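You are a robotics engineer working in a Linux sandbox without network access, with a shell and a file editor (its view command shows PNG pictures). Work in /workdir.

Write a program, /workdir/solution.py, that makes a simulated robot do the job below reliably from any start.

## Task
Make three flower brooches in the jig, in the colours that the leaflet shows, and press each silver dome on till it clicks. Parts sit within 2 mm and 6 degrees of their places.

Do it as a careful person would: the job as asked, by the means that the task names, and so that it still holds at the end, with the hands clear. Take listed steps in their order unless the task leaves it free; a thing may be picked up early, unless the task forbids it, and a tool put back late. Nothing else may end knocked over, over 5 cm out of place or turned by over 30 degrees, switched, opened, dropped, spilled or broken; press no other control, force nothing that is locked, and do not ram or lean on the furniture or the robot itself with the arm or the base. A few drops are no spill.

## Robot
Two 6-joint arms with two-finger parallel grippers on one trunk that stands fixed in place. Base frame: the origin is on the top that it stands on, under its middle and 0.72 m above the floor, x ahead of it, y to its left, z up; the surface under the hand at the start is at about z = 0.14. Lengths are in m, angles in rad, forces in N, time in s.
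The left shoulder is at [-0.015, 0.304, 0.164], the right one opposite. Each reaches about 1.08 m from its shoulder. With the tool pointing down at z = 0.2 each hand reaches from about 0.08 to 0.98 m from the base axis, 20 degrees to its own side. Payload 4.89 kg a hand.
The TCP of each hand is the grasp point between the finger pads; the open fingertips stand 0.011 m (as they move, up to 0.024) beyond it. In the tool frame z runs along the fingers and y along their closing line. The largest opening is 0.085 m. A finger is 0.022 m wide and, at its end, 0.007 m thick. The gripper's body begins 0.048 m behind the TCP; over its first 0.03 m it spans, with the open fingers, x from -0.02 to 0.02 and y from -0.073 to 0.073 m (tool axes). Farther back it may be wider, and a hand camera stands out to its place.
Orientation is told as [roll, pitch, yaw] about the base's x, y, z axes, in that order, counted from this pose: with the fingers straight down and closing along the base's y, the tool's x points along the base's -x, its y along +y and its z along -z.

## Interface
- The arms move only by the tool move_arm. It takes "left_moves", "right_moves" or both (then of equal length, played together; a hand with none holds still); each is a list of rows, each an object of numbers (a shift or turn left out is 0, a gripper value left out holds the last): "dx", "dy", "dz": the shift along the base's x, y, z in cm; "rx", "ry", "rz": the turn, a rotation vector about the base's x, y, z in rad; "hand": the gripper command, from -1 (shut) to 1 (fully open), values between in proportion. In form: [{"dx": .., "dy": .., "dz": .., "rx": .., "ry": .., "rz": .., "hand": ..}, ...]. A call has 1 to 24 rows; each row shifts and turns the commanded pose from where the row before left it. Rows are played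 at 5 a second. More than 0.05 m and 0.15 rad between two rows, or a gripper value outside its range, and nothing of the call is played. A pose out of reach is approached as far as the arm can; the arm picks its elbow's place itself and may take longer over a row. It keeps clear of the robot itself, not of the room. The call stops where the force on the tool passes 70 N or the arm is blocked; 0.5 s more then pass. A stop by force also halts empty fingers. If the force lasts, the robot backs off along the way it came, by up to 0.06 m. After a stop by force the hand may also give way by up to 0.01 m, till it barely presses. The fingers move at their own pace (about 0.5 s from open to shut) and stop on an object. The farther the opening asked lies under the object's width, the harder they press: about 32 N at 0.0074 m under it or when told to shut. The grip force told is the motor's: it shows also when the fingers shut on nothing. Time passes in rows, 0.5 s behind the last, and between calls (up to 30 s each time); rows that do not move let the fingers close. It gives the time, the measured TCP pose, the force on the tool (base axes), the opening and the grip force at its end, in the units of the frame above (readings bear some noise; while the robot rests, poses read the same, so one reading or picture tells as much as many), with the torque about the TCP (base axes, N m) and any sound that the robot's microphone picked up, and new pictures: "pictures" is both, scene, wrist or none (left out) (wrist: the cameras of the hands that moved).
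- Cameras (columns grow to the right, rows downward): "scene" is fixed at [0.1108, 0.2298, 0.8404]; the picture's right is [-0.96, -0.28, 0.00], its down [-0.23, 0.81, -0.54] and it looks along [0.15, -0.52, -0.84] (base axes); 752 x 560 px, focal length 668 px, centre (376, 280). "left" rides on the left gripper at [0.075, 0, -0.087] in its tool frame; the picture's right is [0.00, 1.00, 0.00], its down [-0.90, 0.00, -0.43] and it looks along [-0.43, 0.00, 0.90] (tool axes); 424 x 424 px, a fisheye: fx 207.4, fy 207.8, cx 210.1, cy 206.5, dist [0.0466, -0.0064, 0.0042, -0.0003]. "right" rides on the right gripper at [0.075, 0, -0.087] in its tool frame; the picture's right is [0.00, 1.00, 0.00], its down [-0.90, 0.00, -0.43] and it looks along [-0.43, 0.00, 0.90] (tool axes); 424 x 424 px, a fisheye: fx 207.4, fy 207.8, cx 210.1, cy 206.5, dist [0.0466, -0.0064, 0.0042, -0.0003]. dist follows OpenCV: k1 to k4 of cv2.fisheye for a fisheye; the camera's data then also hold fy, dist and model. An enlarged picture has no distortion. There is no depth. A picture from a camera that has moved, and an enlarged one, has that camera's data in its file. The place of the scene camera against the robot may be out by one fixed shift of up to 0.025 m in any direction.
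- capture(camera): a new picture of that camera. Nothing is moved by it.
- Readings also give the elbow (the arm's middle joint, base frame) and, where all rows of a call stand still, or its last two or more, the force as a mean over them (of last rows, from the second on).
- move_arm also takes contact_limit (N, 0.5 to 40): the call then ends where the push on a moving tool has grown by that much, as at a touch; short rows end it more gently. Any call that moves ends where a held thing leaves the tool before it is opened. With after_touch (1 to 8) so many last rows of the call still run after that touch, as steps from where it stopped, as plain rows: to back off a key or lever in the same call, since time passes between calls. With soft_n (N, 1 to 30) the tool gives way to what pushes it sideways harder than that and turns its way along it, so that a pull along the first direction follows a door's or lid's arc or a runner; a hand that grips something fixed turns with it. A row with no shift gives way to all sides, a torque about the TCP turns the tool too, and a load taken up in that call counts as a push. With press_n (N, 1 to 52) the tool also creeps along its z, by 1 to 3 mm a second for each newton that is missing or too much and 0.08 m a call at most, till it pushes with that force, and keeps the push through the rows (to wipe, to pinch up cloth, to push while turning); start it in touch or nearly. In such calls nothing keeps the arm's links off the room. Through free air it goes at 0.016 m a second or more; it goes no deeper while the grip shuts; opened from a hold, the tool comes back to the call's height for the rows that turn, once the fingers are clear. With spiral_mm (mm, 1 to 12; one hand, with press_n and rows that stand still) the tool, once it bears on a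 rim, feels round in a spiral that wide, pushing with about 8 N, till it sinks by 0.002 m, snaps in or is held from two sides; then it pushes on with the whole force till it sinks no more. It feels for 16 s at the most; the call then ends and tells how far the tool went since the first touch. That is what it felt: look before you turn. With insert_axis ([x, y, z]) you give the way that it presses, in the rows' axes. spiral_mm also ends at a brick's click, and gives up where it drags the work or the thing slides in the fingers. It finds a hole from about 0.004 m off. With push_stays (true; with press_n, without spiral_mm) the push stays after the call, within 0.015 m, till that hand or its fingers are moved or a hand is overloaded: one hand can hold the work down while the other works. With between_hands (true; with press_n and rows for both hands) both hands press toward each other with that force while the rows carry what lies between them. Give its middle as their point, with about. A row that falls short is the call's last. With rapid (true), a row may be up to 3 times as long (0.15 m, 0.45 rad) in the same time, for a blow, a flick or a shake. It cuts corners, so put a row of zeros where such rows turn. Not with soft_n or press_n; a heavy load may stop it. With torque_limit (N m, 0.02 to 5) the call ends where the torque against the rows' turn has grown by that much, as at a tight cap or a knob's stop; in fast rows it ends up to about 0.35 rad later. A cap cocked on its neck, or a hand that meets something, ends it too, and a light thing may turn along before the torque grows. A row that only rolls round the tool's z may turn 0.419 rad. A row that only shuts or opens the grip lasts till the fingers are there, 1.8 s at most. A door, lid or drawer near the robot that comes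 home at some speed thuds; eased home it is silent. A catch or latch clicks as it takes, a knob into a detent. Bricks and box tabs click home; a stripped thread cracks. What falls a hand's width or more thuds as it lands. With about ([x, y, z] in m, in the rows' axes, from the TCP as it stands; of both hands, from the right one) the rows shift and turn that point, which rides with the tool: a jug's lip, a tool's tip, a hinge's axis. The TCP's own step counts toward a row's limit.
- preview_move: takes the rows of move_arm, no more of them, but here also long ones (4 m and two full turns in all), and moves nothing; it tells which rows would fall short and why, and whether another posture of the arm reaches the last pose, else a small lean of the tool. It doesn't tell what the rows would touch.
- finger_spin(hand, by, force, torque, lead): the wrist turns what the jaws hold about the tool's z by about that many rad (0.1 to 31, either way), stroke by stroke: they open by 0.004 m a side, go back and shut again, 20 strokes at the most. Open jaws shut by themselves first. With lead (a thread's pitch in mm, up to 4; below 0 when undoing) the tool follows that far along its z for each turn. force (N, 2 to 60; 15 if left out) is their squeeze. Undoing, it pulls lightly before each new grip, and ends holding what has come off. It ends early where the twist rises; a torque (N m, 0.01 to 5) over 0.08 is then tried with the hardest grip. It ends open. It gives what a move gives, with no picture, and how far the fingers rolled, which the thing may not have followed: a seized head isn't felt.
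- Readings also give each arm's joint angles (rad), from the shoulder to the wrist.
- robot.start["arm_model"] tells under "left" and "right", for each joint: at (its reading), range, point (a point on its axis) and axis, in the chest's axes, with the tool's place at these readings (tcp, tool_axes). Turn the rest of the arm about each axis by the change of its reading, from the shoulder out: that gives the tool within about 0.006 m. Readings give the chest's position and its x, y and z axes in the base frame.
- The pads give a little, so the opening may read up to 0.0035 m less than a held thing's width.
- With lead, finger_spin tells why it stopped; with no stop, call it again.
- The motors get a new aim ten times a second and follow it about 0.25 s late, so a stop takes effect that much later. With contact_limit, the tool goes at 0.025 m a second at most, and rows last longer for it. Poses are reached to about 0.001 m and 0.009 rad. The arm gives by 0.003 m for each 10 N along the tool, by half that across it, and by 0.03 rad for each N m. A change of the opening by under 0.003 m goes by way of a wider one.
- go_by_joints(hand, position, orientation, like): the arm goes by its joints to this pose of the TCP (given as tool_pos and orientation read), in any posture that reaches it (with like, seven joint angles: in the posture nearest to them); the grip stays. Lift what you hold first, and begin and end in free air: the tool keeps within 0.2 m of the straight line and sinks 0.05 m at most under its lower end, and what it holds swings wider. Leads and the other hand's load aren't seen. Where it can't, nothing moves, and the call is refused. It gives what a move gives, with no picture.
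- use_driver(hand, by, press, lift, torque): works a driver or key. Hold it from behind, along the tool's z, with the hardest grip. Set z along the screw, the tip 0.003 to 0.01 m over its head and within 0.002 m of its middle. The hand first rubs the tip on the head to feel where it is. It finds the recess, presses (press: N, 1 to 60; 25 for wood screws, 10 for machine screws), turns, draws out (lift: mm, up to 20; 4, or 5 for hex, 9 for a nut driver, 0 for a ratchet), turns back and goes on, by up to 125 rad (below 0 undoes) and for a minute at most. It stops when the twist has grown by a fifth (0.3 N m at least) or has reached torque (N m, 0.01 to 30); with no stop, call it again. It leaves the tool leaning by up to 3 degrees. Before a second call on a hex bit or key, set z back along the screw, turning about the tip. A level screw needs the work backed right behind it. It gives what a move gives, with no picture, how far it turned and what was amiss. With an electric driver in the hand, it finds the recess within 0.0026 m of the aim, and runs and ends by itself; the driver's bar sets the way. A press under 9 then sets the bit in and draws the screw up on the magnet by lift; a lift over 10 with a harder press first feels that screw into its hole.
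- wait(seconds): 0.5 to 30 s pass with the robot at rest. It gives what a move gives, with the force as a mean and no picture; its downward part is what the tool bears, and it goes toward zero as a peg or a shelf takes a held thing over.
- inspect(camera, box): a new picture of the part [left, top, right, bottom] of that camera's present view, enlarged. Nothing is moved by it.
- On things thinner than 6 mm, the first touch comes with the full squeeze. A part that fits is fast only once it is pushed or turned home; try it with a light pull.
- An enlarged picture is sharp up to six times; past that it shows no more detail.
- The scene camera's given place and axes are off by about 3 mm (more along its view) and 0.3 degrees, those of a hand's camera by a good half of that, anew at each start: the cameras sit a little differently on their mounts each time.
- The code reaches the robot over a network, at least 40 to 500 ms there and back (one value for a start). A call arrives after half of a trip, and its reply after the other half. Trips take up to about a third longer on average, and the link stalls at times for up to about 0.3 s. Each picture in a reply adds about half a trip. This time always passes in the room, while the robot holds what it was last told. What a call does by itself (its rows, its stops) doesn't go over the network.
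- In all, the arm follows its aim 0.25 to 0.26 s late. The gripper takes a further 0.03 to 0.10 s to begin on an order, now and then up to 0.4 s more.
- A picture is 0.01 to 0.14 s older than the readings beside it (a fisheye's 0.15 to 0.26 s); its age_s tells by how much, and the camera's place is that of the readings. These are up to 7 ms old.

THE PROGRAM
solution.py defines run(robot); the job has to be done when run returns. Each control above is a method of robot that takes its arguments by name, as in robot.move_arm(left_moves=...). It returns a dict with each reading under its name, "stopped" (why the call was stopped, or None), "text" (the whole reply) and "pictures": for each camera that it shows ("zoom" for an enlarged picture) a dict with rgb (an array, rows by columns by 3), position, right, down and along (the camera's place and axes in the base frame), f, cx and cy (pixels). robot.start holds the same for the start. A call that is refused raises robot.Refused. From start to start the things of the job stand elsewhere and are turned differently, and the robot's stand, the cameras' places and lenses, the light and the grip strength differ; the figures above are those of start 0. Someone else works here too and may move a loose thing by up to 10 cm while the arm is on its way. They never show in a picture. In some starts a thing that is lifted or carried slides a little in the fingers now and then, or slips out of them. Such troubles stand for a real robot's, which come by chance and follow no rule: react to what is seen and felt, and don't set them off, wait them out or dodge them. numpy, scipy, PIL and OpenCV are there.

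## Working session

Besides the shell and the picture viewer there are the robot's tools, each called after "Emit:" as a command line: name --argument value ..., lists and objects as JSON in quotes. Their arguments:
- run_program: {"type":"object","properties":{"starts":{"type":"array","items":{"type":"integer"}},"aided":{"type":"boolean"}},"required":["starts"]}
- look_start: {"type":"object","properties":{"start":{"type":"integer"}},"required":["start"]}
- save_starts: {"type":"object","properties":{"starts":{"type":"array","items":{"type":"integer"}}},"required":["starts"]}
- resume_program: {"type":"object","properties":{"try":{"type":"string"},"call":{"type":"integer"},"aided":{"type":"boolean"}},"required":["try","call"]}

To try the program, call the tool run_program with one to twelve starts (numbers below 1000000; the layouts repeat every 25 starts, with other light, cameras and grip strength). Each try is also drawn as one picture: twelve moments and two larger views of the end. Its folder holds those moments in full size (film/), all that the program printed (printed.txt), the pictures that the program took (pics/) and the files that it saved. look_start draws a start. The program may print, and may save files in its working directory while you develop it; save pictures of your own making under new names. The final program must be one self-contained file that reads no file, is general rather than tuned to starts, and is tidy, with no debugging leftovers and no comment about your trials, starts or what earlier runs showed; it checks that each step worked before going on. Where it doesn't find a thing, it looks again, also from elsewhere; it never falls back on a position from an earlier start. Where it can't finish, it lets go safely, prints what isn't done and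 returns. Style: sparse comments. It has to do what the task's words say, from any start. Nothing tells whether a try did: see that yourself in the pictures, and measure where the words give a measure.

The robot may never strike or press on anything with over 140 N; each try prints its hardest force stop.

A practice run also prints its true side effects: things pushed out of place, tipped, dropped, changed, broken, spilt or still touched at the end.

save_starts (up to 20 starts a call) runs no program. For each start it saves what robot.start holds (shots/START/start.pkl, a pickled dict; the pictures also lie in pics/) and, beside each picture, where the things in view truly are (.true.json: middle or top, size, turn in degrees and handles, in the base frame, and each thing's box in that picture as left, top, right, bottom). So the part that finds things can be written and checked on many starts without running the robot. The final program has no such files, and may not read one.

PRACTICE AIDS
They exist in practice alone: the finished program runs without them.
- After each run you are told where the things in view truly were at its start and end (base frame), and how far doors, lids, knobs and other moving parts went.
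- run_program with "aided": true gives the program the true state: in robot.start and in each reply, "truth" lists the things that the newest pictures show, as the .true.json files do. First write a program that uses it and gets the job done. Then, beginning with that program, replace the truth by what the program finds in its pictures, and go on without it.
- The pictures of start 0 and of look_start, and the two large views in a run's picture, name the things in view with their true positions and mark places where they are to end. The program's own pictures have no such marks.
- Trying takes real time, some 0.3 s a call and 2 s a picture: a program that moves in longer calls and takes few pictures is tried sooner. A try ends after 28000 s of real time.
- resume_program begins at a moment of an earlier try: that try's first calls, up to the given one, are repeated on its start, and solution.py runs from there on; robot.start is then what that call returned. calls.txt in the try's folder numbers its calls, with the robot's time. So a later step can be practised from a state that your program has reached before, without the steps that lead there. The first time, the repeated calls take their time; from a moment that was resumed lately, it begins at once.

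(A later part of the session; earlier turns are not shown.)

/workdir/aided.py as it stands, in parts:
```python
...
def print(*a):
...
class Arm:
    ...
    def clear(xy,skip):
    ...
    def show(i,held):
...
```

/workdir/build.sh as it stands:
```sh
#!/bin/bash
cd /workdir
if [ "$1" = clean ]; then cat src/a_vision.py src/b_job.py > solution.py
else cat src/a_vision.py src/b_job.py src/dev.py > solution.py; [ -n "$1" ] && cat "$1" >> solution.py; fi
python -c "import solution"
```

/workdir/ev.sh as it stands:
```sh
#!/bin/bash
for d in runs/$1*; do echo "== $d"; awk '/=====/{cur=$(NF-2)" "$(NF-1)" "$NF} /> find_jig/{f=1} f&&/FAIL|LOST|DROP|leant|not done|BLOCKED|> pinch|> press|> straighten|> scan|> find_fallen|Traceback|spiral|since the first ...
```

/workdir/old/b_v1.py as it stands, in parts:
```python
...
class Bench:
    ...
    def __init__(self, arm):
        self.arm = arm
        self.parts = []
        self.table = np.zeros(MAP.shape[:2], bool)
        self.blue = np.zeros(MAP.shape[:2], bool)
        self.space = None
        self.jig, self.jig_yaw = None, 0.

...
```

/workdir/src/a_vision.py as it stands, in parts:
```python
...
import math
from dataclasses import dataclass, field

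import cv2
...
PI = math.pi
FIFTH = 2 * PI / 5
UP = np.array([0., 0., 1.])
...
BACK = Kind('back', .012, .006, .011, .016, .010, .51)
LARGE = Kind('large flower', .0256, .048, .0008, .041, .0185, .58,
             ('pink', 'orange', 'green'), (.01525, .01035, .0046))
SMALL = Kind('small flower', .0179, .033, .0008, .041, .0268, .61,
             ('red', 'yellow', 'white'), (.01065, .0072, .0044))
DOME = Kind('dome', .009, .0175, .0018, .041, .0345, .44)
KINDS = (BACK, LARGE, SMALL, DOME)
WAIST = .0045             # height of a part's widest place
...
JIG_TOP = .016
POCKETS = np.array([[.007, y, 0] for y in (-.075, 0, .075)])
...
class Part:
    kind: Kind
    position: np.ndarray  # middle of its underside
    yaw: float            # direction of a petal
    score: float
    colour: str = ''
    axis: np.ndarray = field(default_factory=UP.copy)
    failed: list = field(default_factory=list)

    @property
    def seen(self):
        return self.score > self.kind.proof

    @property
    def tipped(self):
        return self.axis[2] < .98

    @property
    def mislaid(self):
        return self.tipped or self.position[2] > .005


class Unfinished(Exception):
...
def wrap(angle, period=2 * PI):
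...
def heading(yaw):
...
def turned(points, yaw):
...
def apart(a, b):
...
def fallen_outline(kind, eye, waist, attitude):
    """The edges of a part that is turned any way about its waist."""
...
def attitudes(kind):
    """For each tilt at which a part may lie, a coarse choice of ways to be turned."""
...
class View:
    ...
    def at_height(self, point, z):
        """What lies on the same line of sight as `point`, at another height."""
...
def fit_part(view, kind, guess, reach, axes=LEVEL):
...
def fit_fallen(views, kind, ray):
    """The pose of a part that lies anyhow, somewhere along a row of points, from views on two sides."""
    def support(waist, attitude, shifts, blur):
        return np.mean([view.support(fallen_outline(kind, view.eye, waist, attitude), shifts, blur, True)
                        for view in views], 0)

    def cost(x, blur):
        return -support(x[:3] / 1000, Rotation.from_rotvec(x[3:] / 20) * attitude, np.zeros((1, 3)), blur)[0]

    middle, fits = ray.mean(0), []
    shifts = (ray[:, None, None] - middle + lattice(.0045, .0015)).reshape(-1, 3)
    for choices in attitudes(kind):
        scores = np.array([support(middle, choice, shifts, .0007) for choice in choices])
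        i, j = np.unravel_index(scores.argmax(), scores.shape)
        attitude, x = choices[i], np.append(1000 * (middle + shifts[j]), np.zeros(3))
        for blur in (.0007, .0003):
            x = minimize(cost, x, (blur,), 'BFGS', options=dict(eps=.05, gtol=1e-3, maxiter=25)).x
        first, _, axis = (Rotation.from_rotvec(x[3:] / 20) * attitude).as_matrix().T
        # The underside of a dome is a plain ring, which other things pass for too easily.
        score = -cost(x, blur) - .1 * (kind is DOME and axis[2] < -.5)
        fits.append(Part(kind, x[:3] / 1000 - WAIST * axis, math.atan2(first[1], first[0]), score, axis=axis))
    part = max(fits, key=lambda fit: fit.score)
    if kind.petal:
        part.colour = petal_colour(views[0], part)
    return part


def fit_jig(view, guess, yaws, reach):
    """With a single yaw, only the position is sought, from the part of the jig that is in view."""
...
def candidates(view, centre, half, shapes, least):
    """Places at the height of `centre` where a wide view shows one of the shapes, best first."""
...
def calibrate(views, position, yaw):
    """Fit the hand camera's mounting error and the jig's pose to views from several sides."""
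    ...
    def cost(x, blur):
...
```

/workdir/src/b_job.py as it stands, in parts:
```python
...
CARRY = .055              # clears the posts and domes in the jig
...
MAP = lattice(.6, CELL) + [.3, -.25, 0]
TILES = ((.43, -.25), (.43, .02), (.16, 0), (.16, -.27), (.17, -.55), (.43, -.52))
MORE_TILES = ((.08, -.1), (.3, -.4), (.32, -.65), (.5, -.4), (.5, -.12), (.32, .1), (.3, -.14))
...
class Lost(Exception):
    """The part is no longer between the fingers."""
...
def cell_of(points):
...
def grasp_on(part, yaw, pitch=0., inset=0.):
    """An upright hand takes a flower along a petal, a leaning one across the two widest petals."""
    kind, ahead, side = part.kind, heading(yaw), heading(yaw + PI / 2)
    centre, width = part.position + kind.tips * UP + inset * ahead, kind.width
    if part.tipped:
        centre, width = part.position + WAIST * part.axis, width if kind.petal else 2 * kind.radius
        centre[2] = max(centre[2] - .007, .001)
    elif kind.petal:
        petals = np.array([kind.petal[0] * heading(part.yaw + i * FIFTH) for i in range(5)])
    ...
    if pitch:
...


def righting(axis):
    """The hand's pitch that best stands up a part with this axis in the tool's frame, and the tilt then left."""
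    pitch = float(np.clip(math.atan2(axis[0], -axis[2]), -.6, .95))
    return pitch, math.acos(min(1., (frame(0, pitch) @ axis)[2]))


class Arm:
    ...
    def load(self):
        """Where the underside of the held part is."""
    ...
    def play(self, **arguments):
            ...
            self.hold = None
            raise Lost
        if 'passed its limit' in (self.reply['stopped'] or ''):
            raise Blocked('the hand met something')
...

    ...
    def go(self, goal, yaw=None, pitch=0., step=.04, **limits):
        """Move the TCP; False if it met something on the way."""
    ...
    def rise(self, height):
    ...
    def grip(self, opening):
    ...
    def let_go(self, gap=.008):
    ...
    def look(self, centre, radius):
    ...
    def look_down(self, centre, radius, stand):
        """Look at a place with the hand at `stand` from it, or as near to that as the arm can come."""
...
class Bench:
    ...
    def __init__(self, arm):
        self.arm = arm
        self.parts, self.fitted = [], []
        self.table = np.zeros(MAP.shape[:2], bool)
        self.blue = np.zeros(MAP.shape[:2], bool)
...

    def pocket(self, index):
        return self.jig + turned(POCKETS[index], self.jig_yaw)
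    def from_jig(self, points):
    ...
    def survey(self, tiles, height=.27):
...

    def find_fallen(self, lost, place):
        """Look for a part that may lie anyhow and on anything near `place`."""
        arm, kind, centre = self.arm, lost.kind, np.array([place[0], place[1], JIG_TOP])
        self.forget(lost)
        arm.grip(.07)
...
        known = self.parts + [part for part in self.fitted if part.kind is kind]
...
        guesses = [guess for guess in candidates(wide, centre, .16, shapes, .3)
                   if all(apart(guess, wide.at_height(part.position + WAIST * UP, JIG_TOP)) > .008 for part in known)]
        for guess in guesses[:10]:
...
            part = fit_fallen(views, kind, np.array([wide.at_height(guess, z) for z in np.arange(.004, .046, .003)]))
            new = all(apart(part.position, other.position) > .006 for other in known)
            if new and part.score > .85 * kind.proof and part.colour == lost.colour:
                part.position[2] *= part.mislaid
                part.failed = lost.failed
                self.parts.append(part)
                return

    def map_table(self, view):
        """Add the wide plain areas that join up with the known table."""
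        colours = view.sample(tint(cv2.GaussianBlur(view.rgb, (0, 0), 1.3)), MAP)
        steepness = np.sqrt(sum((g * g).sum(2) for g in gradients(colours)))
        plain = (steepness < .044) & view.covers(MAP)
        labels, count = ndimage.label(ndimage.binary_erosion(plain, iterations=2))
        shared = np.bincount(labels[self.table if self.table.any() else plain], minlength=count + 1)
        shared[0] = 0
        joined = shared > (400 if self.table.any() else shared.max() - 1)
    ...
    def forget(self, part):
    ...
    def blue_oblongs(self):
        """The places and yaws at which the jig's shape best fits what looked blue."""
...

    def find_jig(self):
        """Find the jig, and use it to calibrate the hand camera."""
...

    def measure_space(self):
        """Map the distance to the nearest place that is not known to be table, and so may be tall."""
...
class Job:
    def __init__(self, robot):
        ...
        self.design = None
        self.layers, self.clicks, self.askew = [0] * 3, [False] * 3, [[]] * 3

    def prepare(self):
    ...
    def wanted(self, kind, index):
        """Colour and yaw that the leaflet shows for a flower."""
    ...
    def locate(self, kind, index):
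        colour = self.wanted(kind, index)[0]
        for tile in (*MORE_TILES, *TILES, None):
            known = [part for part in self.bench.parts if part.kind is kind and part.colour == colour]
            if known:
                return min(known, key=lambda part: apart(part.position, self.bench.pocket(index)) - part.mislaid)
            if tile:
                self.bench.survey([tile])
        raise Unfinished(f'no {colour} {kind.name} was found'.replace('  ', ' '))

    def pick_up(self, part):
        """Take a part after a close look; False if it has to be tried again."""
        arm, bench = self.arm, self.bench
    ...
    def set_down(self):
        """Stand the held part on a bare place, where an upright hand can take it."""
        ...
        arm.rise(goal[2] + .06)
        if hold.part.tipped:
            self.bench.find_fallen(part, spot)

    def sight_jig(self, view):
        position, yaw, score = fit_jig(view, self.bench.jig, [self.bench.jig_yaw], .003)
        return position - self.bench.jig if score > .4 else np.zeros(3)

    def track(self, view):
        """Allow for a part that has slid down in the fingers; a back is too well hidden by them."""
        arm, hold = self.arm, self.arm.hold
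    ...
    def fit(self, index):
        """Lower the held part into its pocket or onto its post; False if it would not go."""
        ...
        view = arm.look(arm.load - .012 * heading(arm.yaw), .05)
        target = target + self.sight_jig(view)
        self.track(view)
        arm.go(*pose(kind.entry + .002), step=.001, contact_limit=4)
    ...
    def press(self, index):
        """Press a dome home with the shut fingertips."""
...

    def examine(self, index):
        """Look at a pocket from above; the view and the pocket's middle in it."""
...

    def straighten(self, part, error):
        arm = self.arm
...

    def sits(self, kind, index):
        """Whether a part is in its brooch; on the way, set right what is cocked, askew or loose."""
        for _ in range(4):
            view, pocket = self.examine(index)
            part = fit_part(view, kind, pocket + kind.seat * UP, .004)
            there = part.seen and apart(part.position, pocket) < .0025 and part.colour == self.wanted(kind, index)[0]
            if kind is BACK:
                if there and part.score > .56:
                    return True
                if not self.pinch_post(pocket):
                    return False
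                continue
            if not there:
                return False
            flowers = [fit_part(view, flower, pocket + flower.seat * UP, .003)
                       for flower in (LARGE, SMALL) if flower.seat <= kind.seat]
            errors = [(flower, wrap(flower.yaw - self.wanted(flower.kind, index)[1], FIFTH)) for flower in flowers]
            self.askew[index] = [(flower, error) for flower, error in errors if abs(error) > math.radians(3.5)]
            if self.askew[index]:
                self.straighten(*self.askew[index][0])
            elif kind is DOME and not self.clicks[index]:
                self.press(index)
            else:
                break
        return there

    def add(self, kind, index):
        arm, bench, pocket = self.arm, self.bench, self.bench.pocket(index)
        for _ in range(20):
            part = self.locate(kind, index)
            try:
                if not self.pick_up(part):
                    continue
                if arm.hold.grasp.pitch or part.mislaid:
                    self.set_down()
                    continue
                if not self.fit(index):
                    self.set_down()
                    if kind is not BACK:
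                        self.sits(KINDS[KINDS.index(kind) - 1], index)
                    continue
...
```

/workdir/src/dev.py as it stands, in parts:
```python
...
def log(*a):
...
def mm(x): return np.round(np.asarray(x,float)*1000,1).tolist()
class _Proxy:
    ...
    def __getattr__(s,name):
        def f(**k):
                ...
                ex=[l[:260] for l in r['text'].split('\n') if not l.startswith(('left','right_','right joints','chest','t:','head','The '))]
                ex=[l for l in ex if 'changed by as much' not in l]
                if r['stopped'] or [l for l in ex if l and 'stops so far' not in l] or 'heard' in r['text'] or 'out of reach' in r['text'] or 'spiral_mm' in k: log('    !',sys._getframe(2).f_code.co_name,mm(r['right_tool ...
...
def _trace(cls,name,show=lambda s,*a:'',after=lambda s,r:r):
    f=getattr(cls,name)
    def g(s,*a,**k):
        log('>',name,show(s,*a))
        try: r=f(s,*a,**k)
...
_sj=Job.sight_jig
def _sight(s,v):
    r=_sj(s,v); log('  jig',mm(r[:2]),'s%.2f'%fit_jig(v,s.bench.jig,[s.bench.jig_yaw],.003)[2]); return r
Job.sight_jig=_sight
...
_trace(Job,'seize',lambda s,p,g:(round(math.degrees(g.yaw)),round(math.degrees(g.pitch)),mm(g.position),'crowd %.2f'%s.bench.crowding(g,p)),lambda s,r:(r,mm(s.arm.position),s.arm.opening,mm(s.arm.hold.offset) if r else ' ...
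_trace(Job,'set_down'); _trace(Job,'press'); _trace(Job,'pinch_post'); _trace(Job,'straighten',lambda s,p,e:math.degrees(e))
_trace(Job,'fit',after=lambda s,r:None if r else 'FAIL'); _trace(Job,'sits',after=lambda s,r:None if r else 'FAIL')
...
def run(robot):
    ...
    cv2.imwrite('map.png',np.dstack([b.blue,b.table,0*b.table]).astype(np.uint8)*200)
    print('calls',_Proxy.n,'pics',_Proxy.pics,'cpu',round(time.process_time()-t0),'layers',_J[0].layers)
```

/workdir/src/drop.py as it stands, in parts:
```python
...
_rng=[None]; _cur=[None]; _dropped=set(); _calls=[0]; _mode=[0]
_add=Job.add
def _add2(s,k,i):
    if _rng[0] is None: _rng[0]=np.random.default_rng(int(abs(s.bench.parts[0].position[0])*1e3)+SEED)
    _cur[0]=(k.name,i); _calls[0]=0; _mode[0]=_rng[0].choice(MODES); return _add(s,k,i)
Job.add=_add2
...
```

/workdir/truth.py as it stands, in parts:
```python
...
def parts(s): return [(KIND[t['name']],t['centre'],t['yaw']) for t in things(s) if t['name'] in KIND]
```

```bash
cd /workdir && python - <<'E'
def sub(s,a,b):
    assert s.count(a)==1,(s.count(a),a)
    return s.replace(a,b)
p='src/a_vision.py'; s=open(p).read()
s=sub(s,"        return self.axis[2] < .98\n","        return self.axis[2] < (.85 if self.kind is BACK else .98)\n")
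s=sub(s,"return self.tipped or self.position[2] > .005","return self.axis[2] < .98 or self.position[2] > .005")
s=sub(s,'''        # The underside of a dome is a plain ring, which other things pass for too easily.
        score = -cost(x, blur) - .1 * (kind is DOME and axis[2] < -.5)
''','''        # Seen from below, a dome or back is a plain ring, which other things pass for too easily.
        doubt = {DOME: .1, BACK: 1.}.get(kind, 0.) if axis[2] < -.7 else 0.
        score = -cost(x, blur) - doubt
''')
open(p,'w').write(s)

p='src/b_job.py'; s=open(p).read()
s=sub(s,"centre, width = part.position + kind.tips * UP + inset * ahead, kind.width","centre, width = part.position + kind.tips * part.axis + inset * ahead, kind.width")
s=sub(s,"-.6, .95))","-.75, .95))")
s=sub(s,"        self.parts, self.fitted = [], []\n","        self.parts = []\n        self.stacks = [[] for _ in POCKETS]\n")
s=sub(s,'''    def pocket(self, index):''','''    @property
    def fitted(self):
        return [part for stack in self.stacks for part in stack]

    def pocket(self, index):''')
old=s[s.index("    def find_fallen"):s.index("    def map_table")]
s=sub(s,old,'''    def find_fallen(self, lost, place):
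        """Look for a part that may lie anyhow and on anything near `place`."""
        arm, kind, centre = self.arm, lost.kind, np.array([place[0], place[1], JIG_TOP])
        self.forget(lost)
        arm.grip(.07)
        wide = arm.look_down(centre, .15, (.075, 0, .2))
        known = self.parts + [part for part in self.fitted if part.kind is kind or not kind.petal]
        taken = [wide.at_height(part.position + WAIST * UP, JIG_TOP) for part in known]
        shapes = [fallen_outline(kind, UP, np.zeros(3), attitude) for row in attitudes(kind) for attitude in row]
        guesses = [guess for guess in candidates(wide, centre, .16, shapes, .25)
                   if self.space[cell_of(guess)] > -.01 and all(apart(guess, spot) > .008 for spot in taken)]
        found = []
        for guess in guesses[:14]:
            views = [arm.look_down(guess, .045, (.03, aside, .165)) for aside in (-.08, .08)]
            part = fit_fallen(views, kind, np.array([wide.at_height(guess, z) for z in np.arange(.004, .046, .003)]))
            new = all(apart(part.position, other.position) > .006 for other in known)
            if new and part.score > kind.proof - .04 and part.colour == lost.colour:
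                found.append(part)
                if part.score > kind.proof + .05:
                    break
        if found:
            part = max(found, key=lambda fit: fit.score)
            part.failed = lost.failed
            if not part.mislaid:
                part.position[2], part.axis = 0, UP
            self.parts.append(part)

''')
old=s[s.index("    def find_jig(self)"):s.index("    def measure_space")]
s=sub(s,old,'''    def jig_sightings(self):
        """A close view, position and yaw for each blue oblong that proves to be the jig."""
        for centre, yaw in self.blue_oblongs():
            view = self.arm.look_down(centre + JIG_TOP * UP, .125, (.04, 0, .15))
            yaws = yaw + np.add.outer([0, PI], np.arange(-5, 6) * .015).ravel()
            position, yaw, score = fit_jig(view, centre, yaws, .016)
            if score > .45:
                yield view, position, yaw

    def find_jig(self):
        """Find the jig, and use it to calibrate the hand camera."""
        arm = self.arm
        for view, position, yaw in self.jig_sightings():
            views = [view]
            for turn, height in ((1.3, .1), (2.4, .12), (-1.3, .1), (0, .075)):
                arm.go(position + .04 * heading(turn) + height * UP, turn)
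                views.append(arm.look(position + JIG_TOP * UP, .115))
            fix, position, yaw, score = calibrate(views, position, yaw)
            if score > .55:
                arm.fix, self.jig, self.jig_yaw = fix, position, yaw
                self.table |= (self.from_jig(MAP) < .014) | (apart(MAP, arm.base) < .11)
                self.parts = [part for part in self.parts if self.from_jig(part.position) > 0]
                return True
        return False

    def follow_jig(self):
        """Find the jig again after it has been shifted."""
        self.blue[:] = False
        self.map_table(self.arm.look_down(self.jig, .24, (.075, 0, .27)))
        _, position, yaw = next(self.jig_sightings(), (None, self.jig, self.jig_yaw))
        for part in self.fitted:
            part.position = position + turned(part.position - self.jig, yaw - self.jig_yaw)
        self.jig, self.jig_yaw = position, yaw
        self.table |= self.from_jig(MAP) < .014

''')
s=sub(s,"        self.layers, self.clicks, self.askew = [0] * 3, [False] * 3, [[]] * 3\n","        self.clicks = [False for _ in POCKETS]\n        self.askew = [[] for _ in POCKETS]\n")
old=s[s.index("        for tile in (*MORE_TILES"):s.index("    def pick_up")]
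s=sub(s,old,'''        for tile in (*MORE_TILES, *TILES, None):
            known = [part for part in self.bench.parts
                     if part.kind is kind and part.colour == colour and len(part.failed) < 8]
            if known:
                return min(known, key=lambda part: apart(part.position, self.bench.pocket(index)) - part.mislaid)
            if tile:
                self.bench.survey([tile])
        raise Unfinished(f'no {colour} {kind.name} was found'.replace('  ', ' '))

''')
s=sub(s,'''        if hold.part.tipped:
            self.bench.find_fallen(part, spot)
''','''        if hold.part.mislaid:
            part.failed = hold.part.failed + [hold.grasp]
            self.bench.find_fallen(part, spot)
''')
old=s[s.index("    def sight_jig"):s.index("    def track")]
s=sub(s,old,'''    def sight_pocket(self, view, index, proof):
        """Where a close view puts a pocket; None if the jig is not where it was."""
        position, _, score = fit_jig(view, self.bench.jig, [self.bench.jig_yaw], .003)
        return self.bench.pocket(index) + position - self.bench.jig if score > proof else None

''')
s=sub(s,"        target = target + self.sight_jig(view)\n","        target += self.sight_jig(view)[0]\n")
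s=sub(s,s[s.index("    def sight_pocket"):s.index("    def track")],'''    def sight_jig(self, view):
        """How far a close view puts the jig from its known place, and how sure that is."""
        position, _, score = fit_jig(view, self.bench.jig, [self.bench.jig_yaw], .003)
        return (position - self.bench.jig) * (score > .4), score

''')
old=s[s.index("    def examine"):s.index("    def straighten")]
s=sub(s,old,'''    def examine(self, index, again=True):
        """Look at a pocket from above; the view and the pocket's middle in it."""
        arm, pocket, square = self.arm, self.bench.pocket(index), wrap(self.bench.jig_yaw, PI)
        arm.rise(.09)
        arm.go(pocket + .03 * heading(square) + .1 * UP, square)
        view = arm.look(pocket + .025 * UP, .045)
        shift, score = self.sight_jig(view)
        if score < .5 and again:
            self.bench.follow_jig()
            return self.examine(index, False)
        return view, pocket + shift

''')
old=s[s.index("    def sits"):]
s=sub(s,old,'''    def sits(self, kind, index):
        """Whether a part is in its brooch; on the way, set right what is askew or loose."""
        for last in (False, False, False, True):
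            view, pocket = self.examine(index)
            part = fit_part(view, kind, pocket + kind.seat * UP, .004)
            if not part.seen or apart(part.position, pocket) > .0025 or part.colour != self.wanted(kind, index)[0]:
                return False
            flowers = [fit_part(view, flower, pocket + flower.seat * UP, .003)
                       for flower in (LARGE, SMALL) if flower.seat <= kind.seat]
            errors = [(flower, wrap(flower.yaw - self.wanted(flower.kind, index)[1], FIFTH)) for flower in flowers]
            self.askew[index] = [(flower, error) for flower, error in errors if abs(error) > math.radians(3.5)]
            loose = kind is DOME and not self.clicks[index]
            if last or not (self.askew[index] or loose):
                return True
            if self.askew[index]:
                self.straighten(*self.askew[index][0])
            else:
                self.press(index)

    def recheck(self, index):
        """Make sure of the jig and of a brooch's top part."""
        stack = self.bench.stacks[index]
        if not stack:
            self.examine(index)
        elif not self.sits(stack[-1].kind, index):
            self.bench.find_fallen(stack.pop(), self.bench.pocket(index))

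    def add(self, kind, index):
        """One try at adding the next part to a brooch."""
        arm, bench = self.arm, self.bench
        part = self.locate(kind, index)
        try:
            if not self.pick_up(part):
                return
            if arm.hold.grasp.pitch or part.mislaid:
                self.set_down()
                return
            if not self.fit(index):
                self.set_down()
                self.recheck(index)
                return
        except Lost:
            arm.let_go(.02)
        place = arm.position
        if apart(place, bench.pocket(index)) < .03 and self.sits(kind, index):
            bench.stacks[index].append(Part(kind, bench.pocket(index) + kind.seat * UP, 0., 1., part.colour))
        else:
            bench.find_fallen(part, place)

    def build(self, index, height):
        stack, tries = self.bench.stacks[index], 0
        while len(stack) < height:
            tries += 1
            if tries > 20:
                raise Unfinished(f'its {KINDS[len(stack)].name} could not be fitted')
            try:
                self.add(KINDS[len(stack)], index)
            except (Lost, Blocked):
                self.withdraw()

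    def verify(self, index):
        self.recheck(index)
        self.build(index, len(KINDS))
        if not self.clicks[index]:
            raise Unfinished('its dome did not click home')
        if self.askew[index]:
            raise Unfinished('a flower is askew')

    def assemble(self):
        steps = [partial(self.build, height=layer + 1) for layer in range(len(KINDS))] + [self.verify]
        brooches = list(range(len(POCKETS)))
        for step in steps:
            for index in brooches.copy():
                try:
                    step(index)
                except Unfinished as reason:
                    print(f'Brooch {index + 1} is not done: {reason}.')
                    brooches.remove(index)

    def withdraw(self):
        """Put down whatever is held and raise the hand clear."""
        arm = self.arm
        with suppress(Lost, Blocked):
            if arm.hold:
                arm.rise(arm.position[2] + CARRY - arm.load[2])
                self.set_down()
        with suppress(Blocked):
            arm.let_go(.012)
            arm.rise(.22)


def run(robot):
    job = Job(robot)
    try:
        job.prepare()
        job.assemble()
    except (Unfinished, Lost, Blocked, robot.Refused) as reason:
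        print(f'The brooches are not done: {reason}.')
    job.withdraw()
''')
s=sub(s,"            raise Lost\n","            raise Lost('a part slipped out')\n")
open(p,'w').write(s)
p='src/a_vision.py'; s=open(p).read()
s=sub(s,"from dataclasses import dataclass, field\n","from contextlib import suppress\nfrom dataclasses import dataclass, field\nfrom functools import partial\n")
open(p,'w').write(s)

p='src/dev.py'; s=open(p).read()
s=sub(s,"r=_sj(s,v); log('  jig',mm(r[:2]),'s%.2f'%fit_jig(v,s.bench.jig,[s.bench.jig_yaw],.003)[2]); return r","r=_sj(s,v); log('  jig',mm(r[0][:2]),'s%.2f'%r[1]); return r")
s=sub(s," _trace(Job,'pinch_post');"," _trace(Bench,'follow_jig',after=lambda s,r:(mm(s.jig),s.jig_yaw));")
s=sub(s,"_J[0].layers","[len(x) for x in b.stacks]")
s=sub(s,"def g(s,*a,**k):\n        log('>',name,show(s,*a))","def g(s,*a,**k):\n        log('>',name,show(s,*a))")
s=sub(s,"ex=[l for l in ex if 'changed by as much' not in l]","ex=[l for l in ex if 'changed by as much' not in l and 'hardest press of base' not in l]")
open(p,'w').write(s)
p='src/drop.py'; s=open(p).read()
s=sub(s,"    _cur[0]=(k.name,i); _calls[0]=0; _mode[0]=_rng[0].choice(MODES); return _add(s,k,i)","    _cur[0]=(k.name,i); _calls[0]=0; _mode[0]=_rng[0].choice(MODES); return _add(s,k,i)")
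open(p,'w').write(s)
E
sed -i 's/|> pinch|/|> follow|/' ev.sh
(echo 'SEED=1; MODES=[0,1,2,2,3,3,4,5]; DROP=("back","large flower","small flower","dome")'; cat src/drop.py) > /tmp/x.py; ./build.sh /tmp/x.py; python -m pyflakes solution.py 2>&1 | head
```

```text
python3.13: No module named pyflakes
```

Emit:
run_program --starts '[2,15,21,7]'

```text
start 2: the program ran to its end; ended at 1727 s after 1190 calls; force stops 0; side effects: none; picture: runs/020_start2/film.png
truly, at the start (base frame, m): brooch back middle [0.312, -0.144, 0.016], turned -31.0 degrees; large flower button middle [0.416, -0.221, 0.004], turned 19.0 degrees; small flower button middle [0.17, -0.387, 0.004], turned 4.0 degrees; brooch back middle [0.166, -0.136, 0.016], turned 177.0 degrees; large flower button middle [0.445, -0.107, 0.004], turned -178.0 degrees; small flower button middle [0.327, -0.555, 0.004], turned -176.0 degrees; brooch back middle [0.141, -0.184, 0.016], turned -36.0 degrees; large flower button middle [0.139, -0.311, 0.004], turned 70.0 degrees; small flower button middle [0.209, -0.577, 0.004], turned -176.0 degrees; centre dome middle [0.423, -0.353, 0.006], turned -156.0 degrees; centre dome middle [0.476, -0.19, 0.006], turned -73.0 degrees; centre dome middle [0.217, -0.49, 0.006], turned -13.0 degrees; press spindle middle [0.425, 0.095, 0.044], turned 180.0 degrees; thumb nut middle [0.41, 0.0, 0.008], turned 180.0 degrees; thumb nut middle [0.335, 0.0, 0.008], turned 180.0 degrees; spindle block middle [0.425, 0.095, 0.02], turned -90.0 degrees
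truly, at the end (base frame, m): brooch back middle [0.332, -0.429, 0.026], turned -102.0 degrees; large flower button middle [0.334, -0.282, 0.023], turned -92.0 degrees; small flower button middle [0.335, -0.281, 0.031], turned 52.0 degrees; brooch back middle [0.334, -0.281, 0.026], turned 86.0 degrees; large flower button middle [0.332, -0.354, 0.023], turned 126.0 degrees; small flower button middle [0.332, -0.355, 0.031], turned -162.0 degrees; brooch back middle [0.333, -0.355, 0.026], turned -128.0 degrees; large flower button middle [0.333, -0.429, 0.023], turned -19.0 degrees; small flower button middle [0.331, -0.429, 0.031], turned 123.0 degrees; centre dome middle [0.332, -0.429, 0.041], turned -146.0 degrees; centre dome middle [0.333, -0.355, 0.041], turned 165.0 degrees; centre dome middle [0.351, -0.474, 0.007], turned 136.0 degrees; brooch jig middle [0.326, -0.355, 0.008], turned -90.0 degrees; brooch leaflet middle [0.611, -0.32, 0.133], turned -92.0 degrees; press bridge middle [0.42, 0.425, 0.01], turned -90.0 degrees; ram plate middle [0.335, 0.425, 0.006], turned -90.0 degrees
Brooch 3 is not done: no dome was found.
calls 1190 pics 319 cpu 149 layers [4, 4, 3]

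start 15: the program ran to its end; ended at 706 s after 584 calls; force stops 0; side effects: none; picture: runs/020_start15/film.png
truly, at the start (base frame, m): brooch back middle [0.191, -0.27, 0.016], turned 140.0 degrees; large flower button middle [0.445, -0.054, 0.004], turned -49.0 degrees; small flower button middle [0.438, -0.473, 0.004], turned 83.0 degrees; brooch back middle [0.41, -0.316, 0.016], turned 83.0 degrees; large flower button middle [0.46, -0.247, 0.004], turned 43.0 degrees; small flower button middle [0.381, -0.513, 0.004], turned -78.0 degrees; brooch back middle [0.186, -0.174, 0.016], turned 94.0 degrees; large flower button middle [0.262, -0.095, 0.004], turned -108.0 degrees; small flower button middle [0.292, -0.442, 0.004], turned -126.0 degrees; centre dome middle [0.261, -0.213, 0.006], turned -148.0 degrees; centre dome middle [0.324, 0.028, 0.006], turned -34.0 degrees; centre dome middle [0.434, -0.369, 0.006], turned 8.0 degrees; brooch leaflet middle [0.616, -0.257, 0.133], turned -91.0 degrees; thumb nut middle [0.41, 0.1, 0.008], turned 180.0 degrees; brooch jig middle [0.327, -0.255, 0.008], turned -90.0 degrees; press spindle middle [0.425, 0.195, 0.044], turned 180.0 degrees
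truly, at the end (base frame, m): brooch back middle [0.101, -0.098, 0.008], turned 16.0 degrees; large flower button middle [0.445, -0.054, 0.004], turned -49.0 degrees; small flower button middle [0.438, -0.473, 0.004], turned 83.0 degrees; brooch back middle [0.334, -0.33, 0.026], turned 70.0 degrees; large flower button middle [0.46, -0.247, 0.004], turned 43.0 degrees; small flower button middle [0.381, -0.513, 0.004], turned -78.0 degrees; brooch back middle [0.341, -0.074, 0.008], turned -40.0 degrees; large flower button middle [0.333, -0.33, 0.023], turned -163.0 degrees; small flower button middle [0.334, -0.33, 0.031], turned -163.0 degrees; centre dome middle [0.261, -0.213, 0.006], turned -148.0 degrees; centre dome middle [0.324, 0.028, 0.006], turned -34.0 degrees; centre dome middle [0.334, -0.33, 0.041], turned 1.0 degrees; brooch jig middle [0.327, -0.255, 0.008], turned -90.0 degrees; brooch leaflet middle [0.616, -0.257, 0.133], turned -91.0 degrees; press bridge middle [0.42, 0.525, 0.01], turned -90.0 degrees; ram plate middle [0.335, 0.525, 0.006], turned -90.0 degrees
Brooch 2 is not done: no back was found.
Brooch 3 is not done: no back was found.
calls 584 pics 241 cpu 86 layers [4, 0, 0]

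start 21: the program ran to its end; ended at 1467 s after 1109 calls; force stops 0; side effects: none; picture: runs/020_start21/film.png
truly, at the start (base frame, m): brooch back middle [0.4, -0.287, 0.016], turned -148.0 degrees; large flower button middle [0.372, -0.095, 0.004], turned -147.0 degrees; small flower button middle [0.236, -0.389, 0.004], turned -107.0 degrees; brooch back middle [0.456, -0.382, 0.016], turned -51.0 degrees; large flower button middle [0.442, -0.191, 0.004], turned -130.0 degrees; small flower button middle [0.134, -0.21, 0.004], turned 103.0 degrees; brooch back middle [0.245, -0.328, 0.016], turned 111.0 degrees; large flower button middle [0.247, -0.069, 0.004], turned 75.0 degrees; small flower button middle [0.33, -0.45, 0.004], turned 23.0 degrees; centre dome middle [0.468, -0.267, 0.006], turned 18.0 degrees; centre dome middle [0.097, -0.314, 0.006], turned 44.0 degrees; centre dome middle [0.343, -0.513, 0.006], turned -95.0 degrees; top chest drawer middle [0.473, -0.87, 0.014], slid to 0.0 (shut 0.0, open 0.313); thumb nut middle [0.41, 0.1, 0.008], turned 180.0 degrees; thumb nut middle [0.335, 0.1, 0.008], turned 180.0 degrees; press spindle middle [0.425, 0.195, 0.044], turned 180.0 degrees
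truly, at the end (base frame, m): brooch back middle [0.334, -0.255, 0.026], turned 111.0 degrees; large flower button middle [0.334, -0.181, 0.023], turned -163.0 degrees; small flower button middle [0.336, -0.181, 0.031], turned -19.0 degrees; brooch back middle [0.333, -0.331, 0.026], turned -55.0 degrees; large flower button middle [0.334, -0.255, 0.023], turned -91.0 degrees; small flower button middle [0.335, -0.255, 0.031], turned -19.0 degrees; brooch back middle [0.335, -0.18, 0.026], turned 80.0 degrees; large flower button middle [0.334, -0.332, 0.023], turned -17.0 degrees; small flower button middle [0.334, -0.331, 0.031], turned -18.0 degrees; centre dome middle [0.333, -0.331, 0.041], turned 4.0 degrees; centre dome middle [0.334, -0.255, 0.041], turned 13.0 degrees; centre dome middle [0.354, -0.048, 0.009], turned 159.0 degrees; brooch jig middle [0.327, -0.255, 0.008], turned -90.0 degrees; brooch leaflet middle [0.614, -0.277, 0.133], turned -92.0 degrees; press bridge middle [0.42, 0.525, 0.01], turned -90.0 degrees; ram plate middle [0.335, 0.525, 0.006], turned -90.0 degrees
truly, parts that move: top chest drawer slides from 0 (shut) to 313 (open) mm: 0 at the start, 0 to 0 on the way, 0 at the end
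Brooch 3 is not done: no dome was found.
calls 1109 pics 313 cpu 153 layers [4, 4, 3]

start 7: the program ran to its end; ended at 593 s after 510 calls; force stops 0; side effects: none; picture: runs/020_start7/film.png
truly, at the start (base frame, m): brooch back middle [0.465, -0.331, 0.016], turned 87.0 degrees; large flower button middle [0.259, -0.014, 0.004], turned -139.0 degrees; small flower button middle [0.235, -0.397, 0.004], turned 38.0 degrees; brooch back middle [0.196, -0.286, 0.016], turned -4.0 degrees; large flower button middle [0.064, -0.121, 0.004], turned -60.0 degrees; small flower button middle [0.462, -0.233, 0.004], turned -93.0 degrees; brooch back middle [0.471, -0.387, 0.016], turned -58.0 degrees; large flower button middle [0.269, 0.073, 0.004], turned 49.0 degrees; small flower button middle [0.195, -0.209, 0.004], turned 11.0 degrees; centre dome middle [0.257, -0.233, 0.006], turned -41.0 degrees; centre dome middle [0.42, -0.162, 0.006], turned 155.0 degrees; centre dome middle [0.332, -0.055, 0.006], turned 63.0 degrees; hand vacuum middle [0.63, -0.819, 0.216], turned -86.0 degrees; top chest drawer middle [0.473, -0.82, 0.014], slid to 0.0 (shut 0.0, open 0.313); brooch leaflet middle [0.616, -0.141, 0.133], turned -92.0 degrees; thumb nut middle [0.41, 0.15, 0.008], turned -180.0 degrees
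truly, at the end (base frame, m): brooch back middle [0.334, -0.28, 0.026], turned 78.0 degrees; large flower button middle [0.259, -0.014, 0.004], turned -139.0 degrees; small flower button middle [0.235, -0.397, 0.004], turned 38.0 degrees; brooch back middle [0.334, -0.204, 0.026], turned -96.0 degrees; large flower button middle [0.14, -0.111, 0.004], turned -123.0 degrees; small flower button middle [0.46, -0.233, 0.004], turned -90.0 degrees; brooch back middle [0.333, -0.129, 0.026], turned -179.0 degrees; large flower button middle [0.335, -0.28, 0.023], turned -19.0 degrees; small flower button middle [0.195, -0.209, 0.004], turned 11.0 degrees; centre dome middle [0.257, -0.233, 0.006], turned -41.0 degrees; centre dome middle [0.422, -0.157, 0.006], turned 150.0 degrees; centre dome middle [0.332, -0.055, 0.006], turned 63.0 degrees; brooch jig middle [0.327, -0.205, 0.008], turned -90.0 degrees; press base middle [0.335, 0.375, 0.068], turned -90.0 degrees; press leaflet middle [0.619, 0.395, 0.133], turned -90.0 degrees; press spindle middle [0.425, 0.245, 0.044], turned -180.0 degrees
truly, parts that move: top chest drawer slides from 0 (shut) to 313 (open) mm: 0 at the start, 0 to 0 on the way, 0 at the end
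The brooches are not done: the rows must be a list of 1 to 24 entries.
calls 509 pics 140 cpu 66 layers [2, 1, 1]
```

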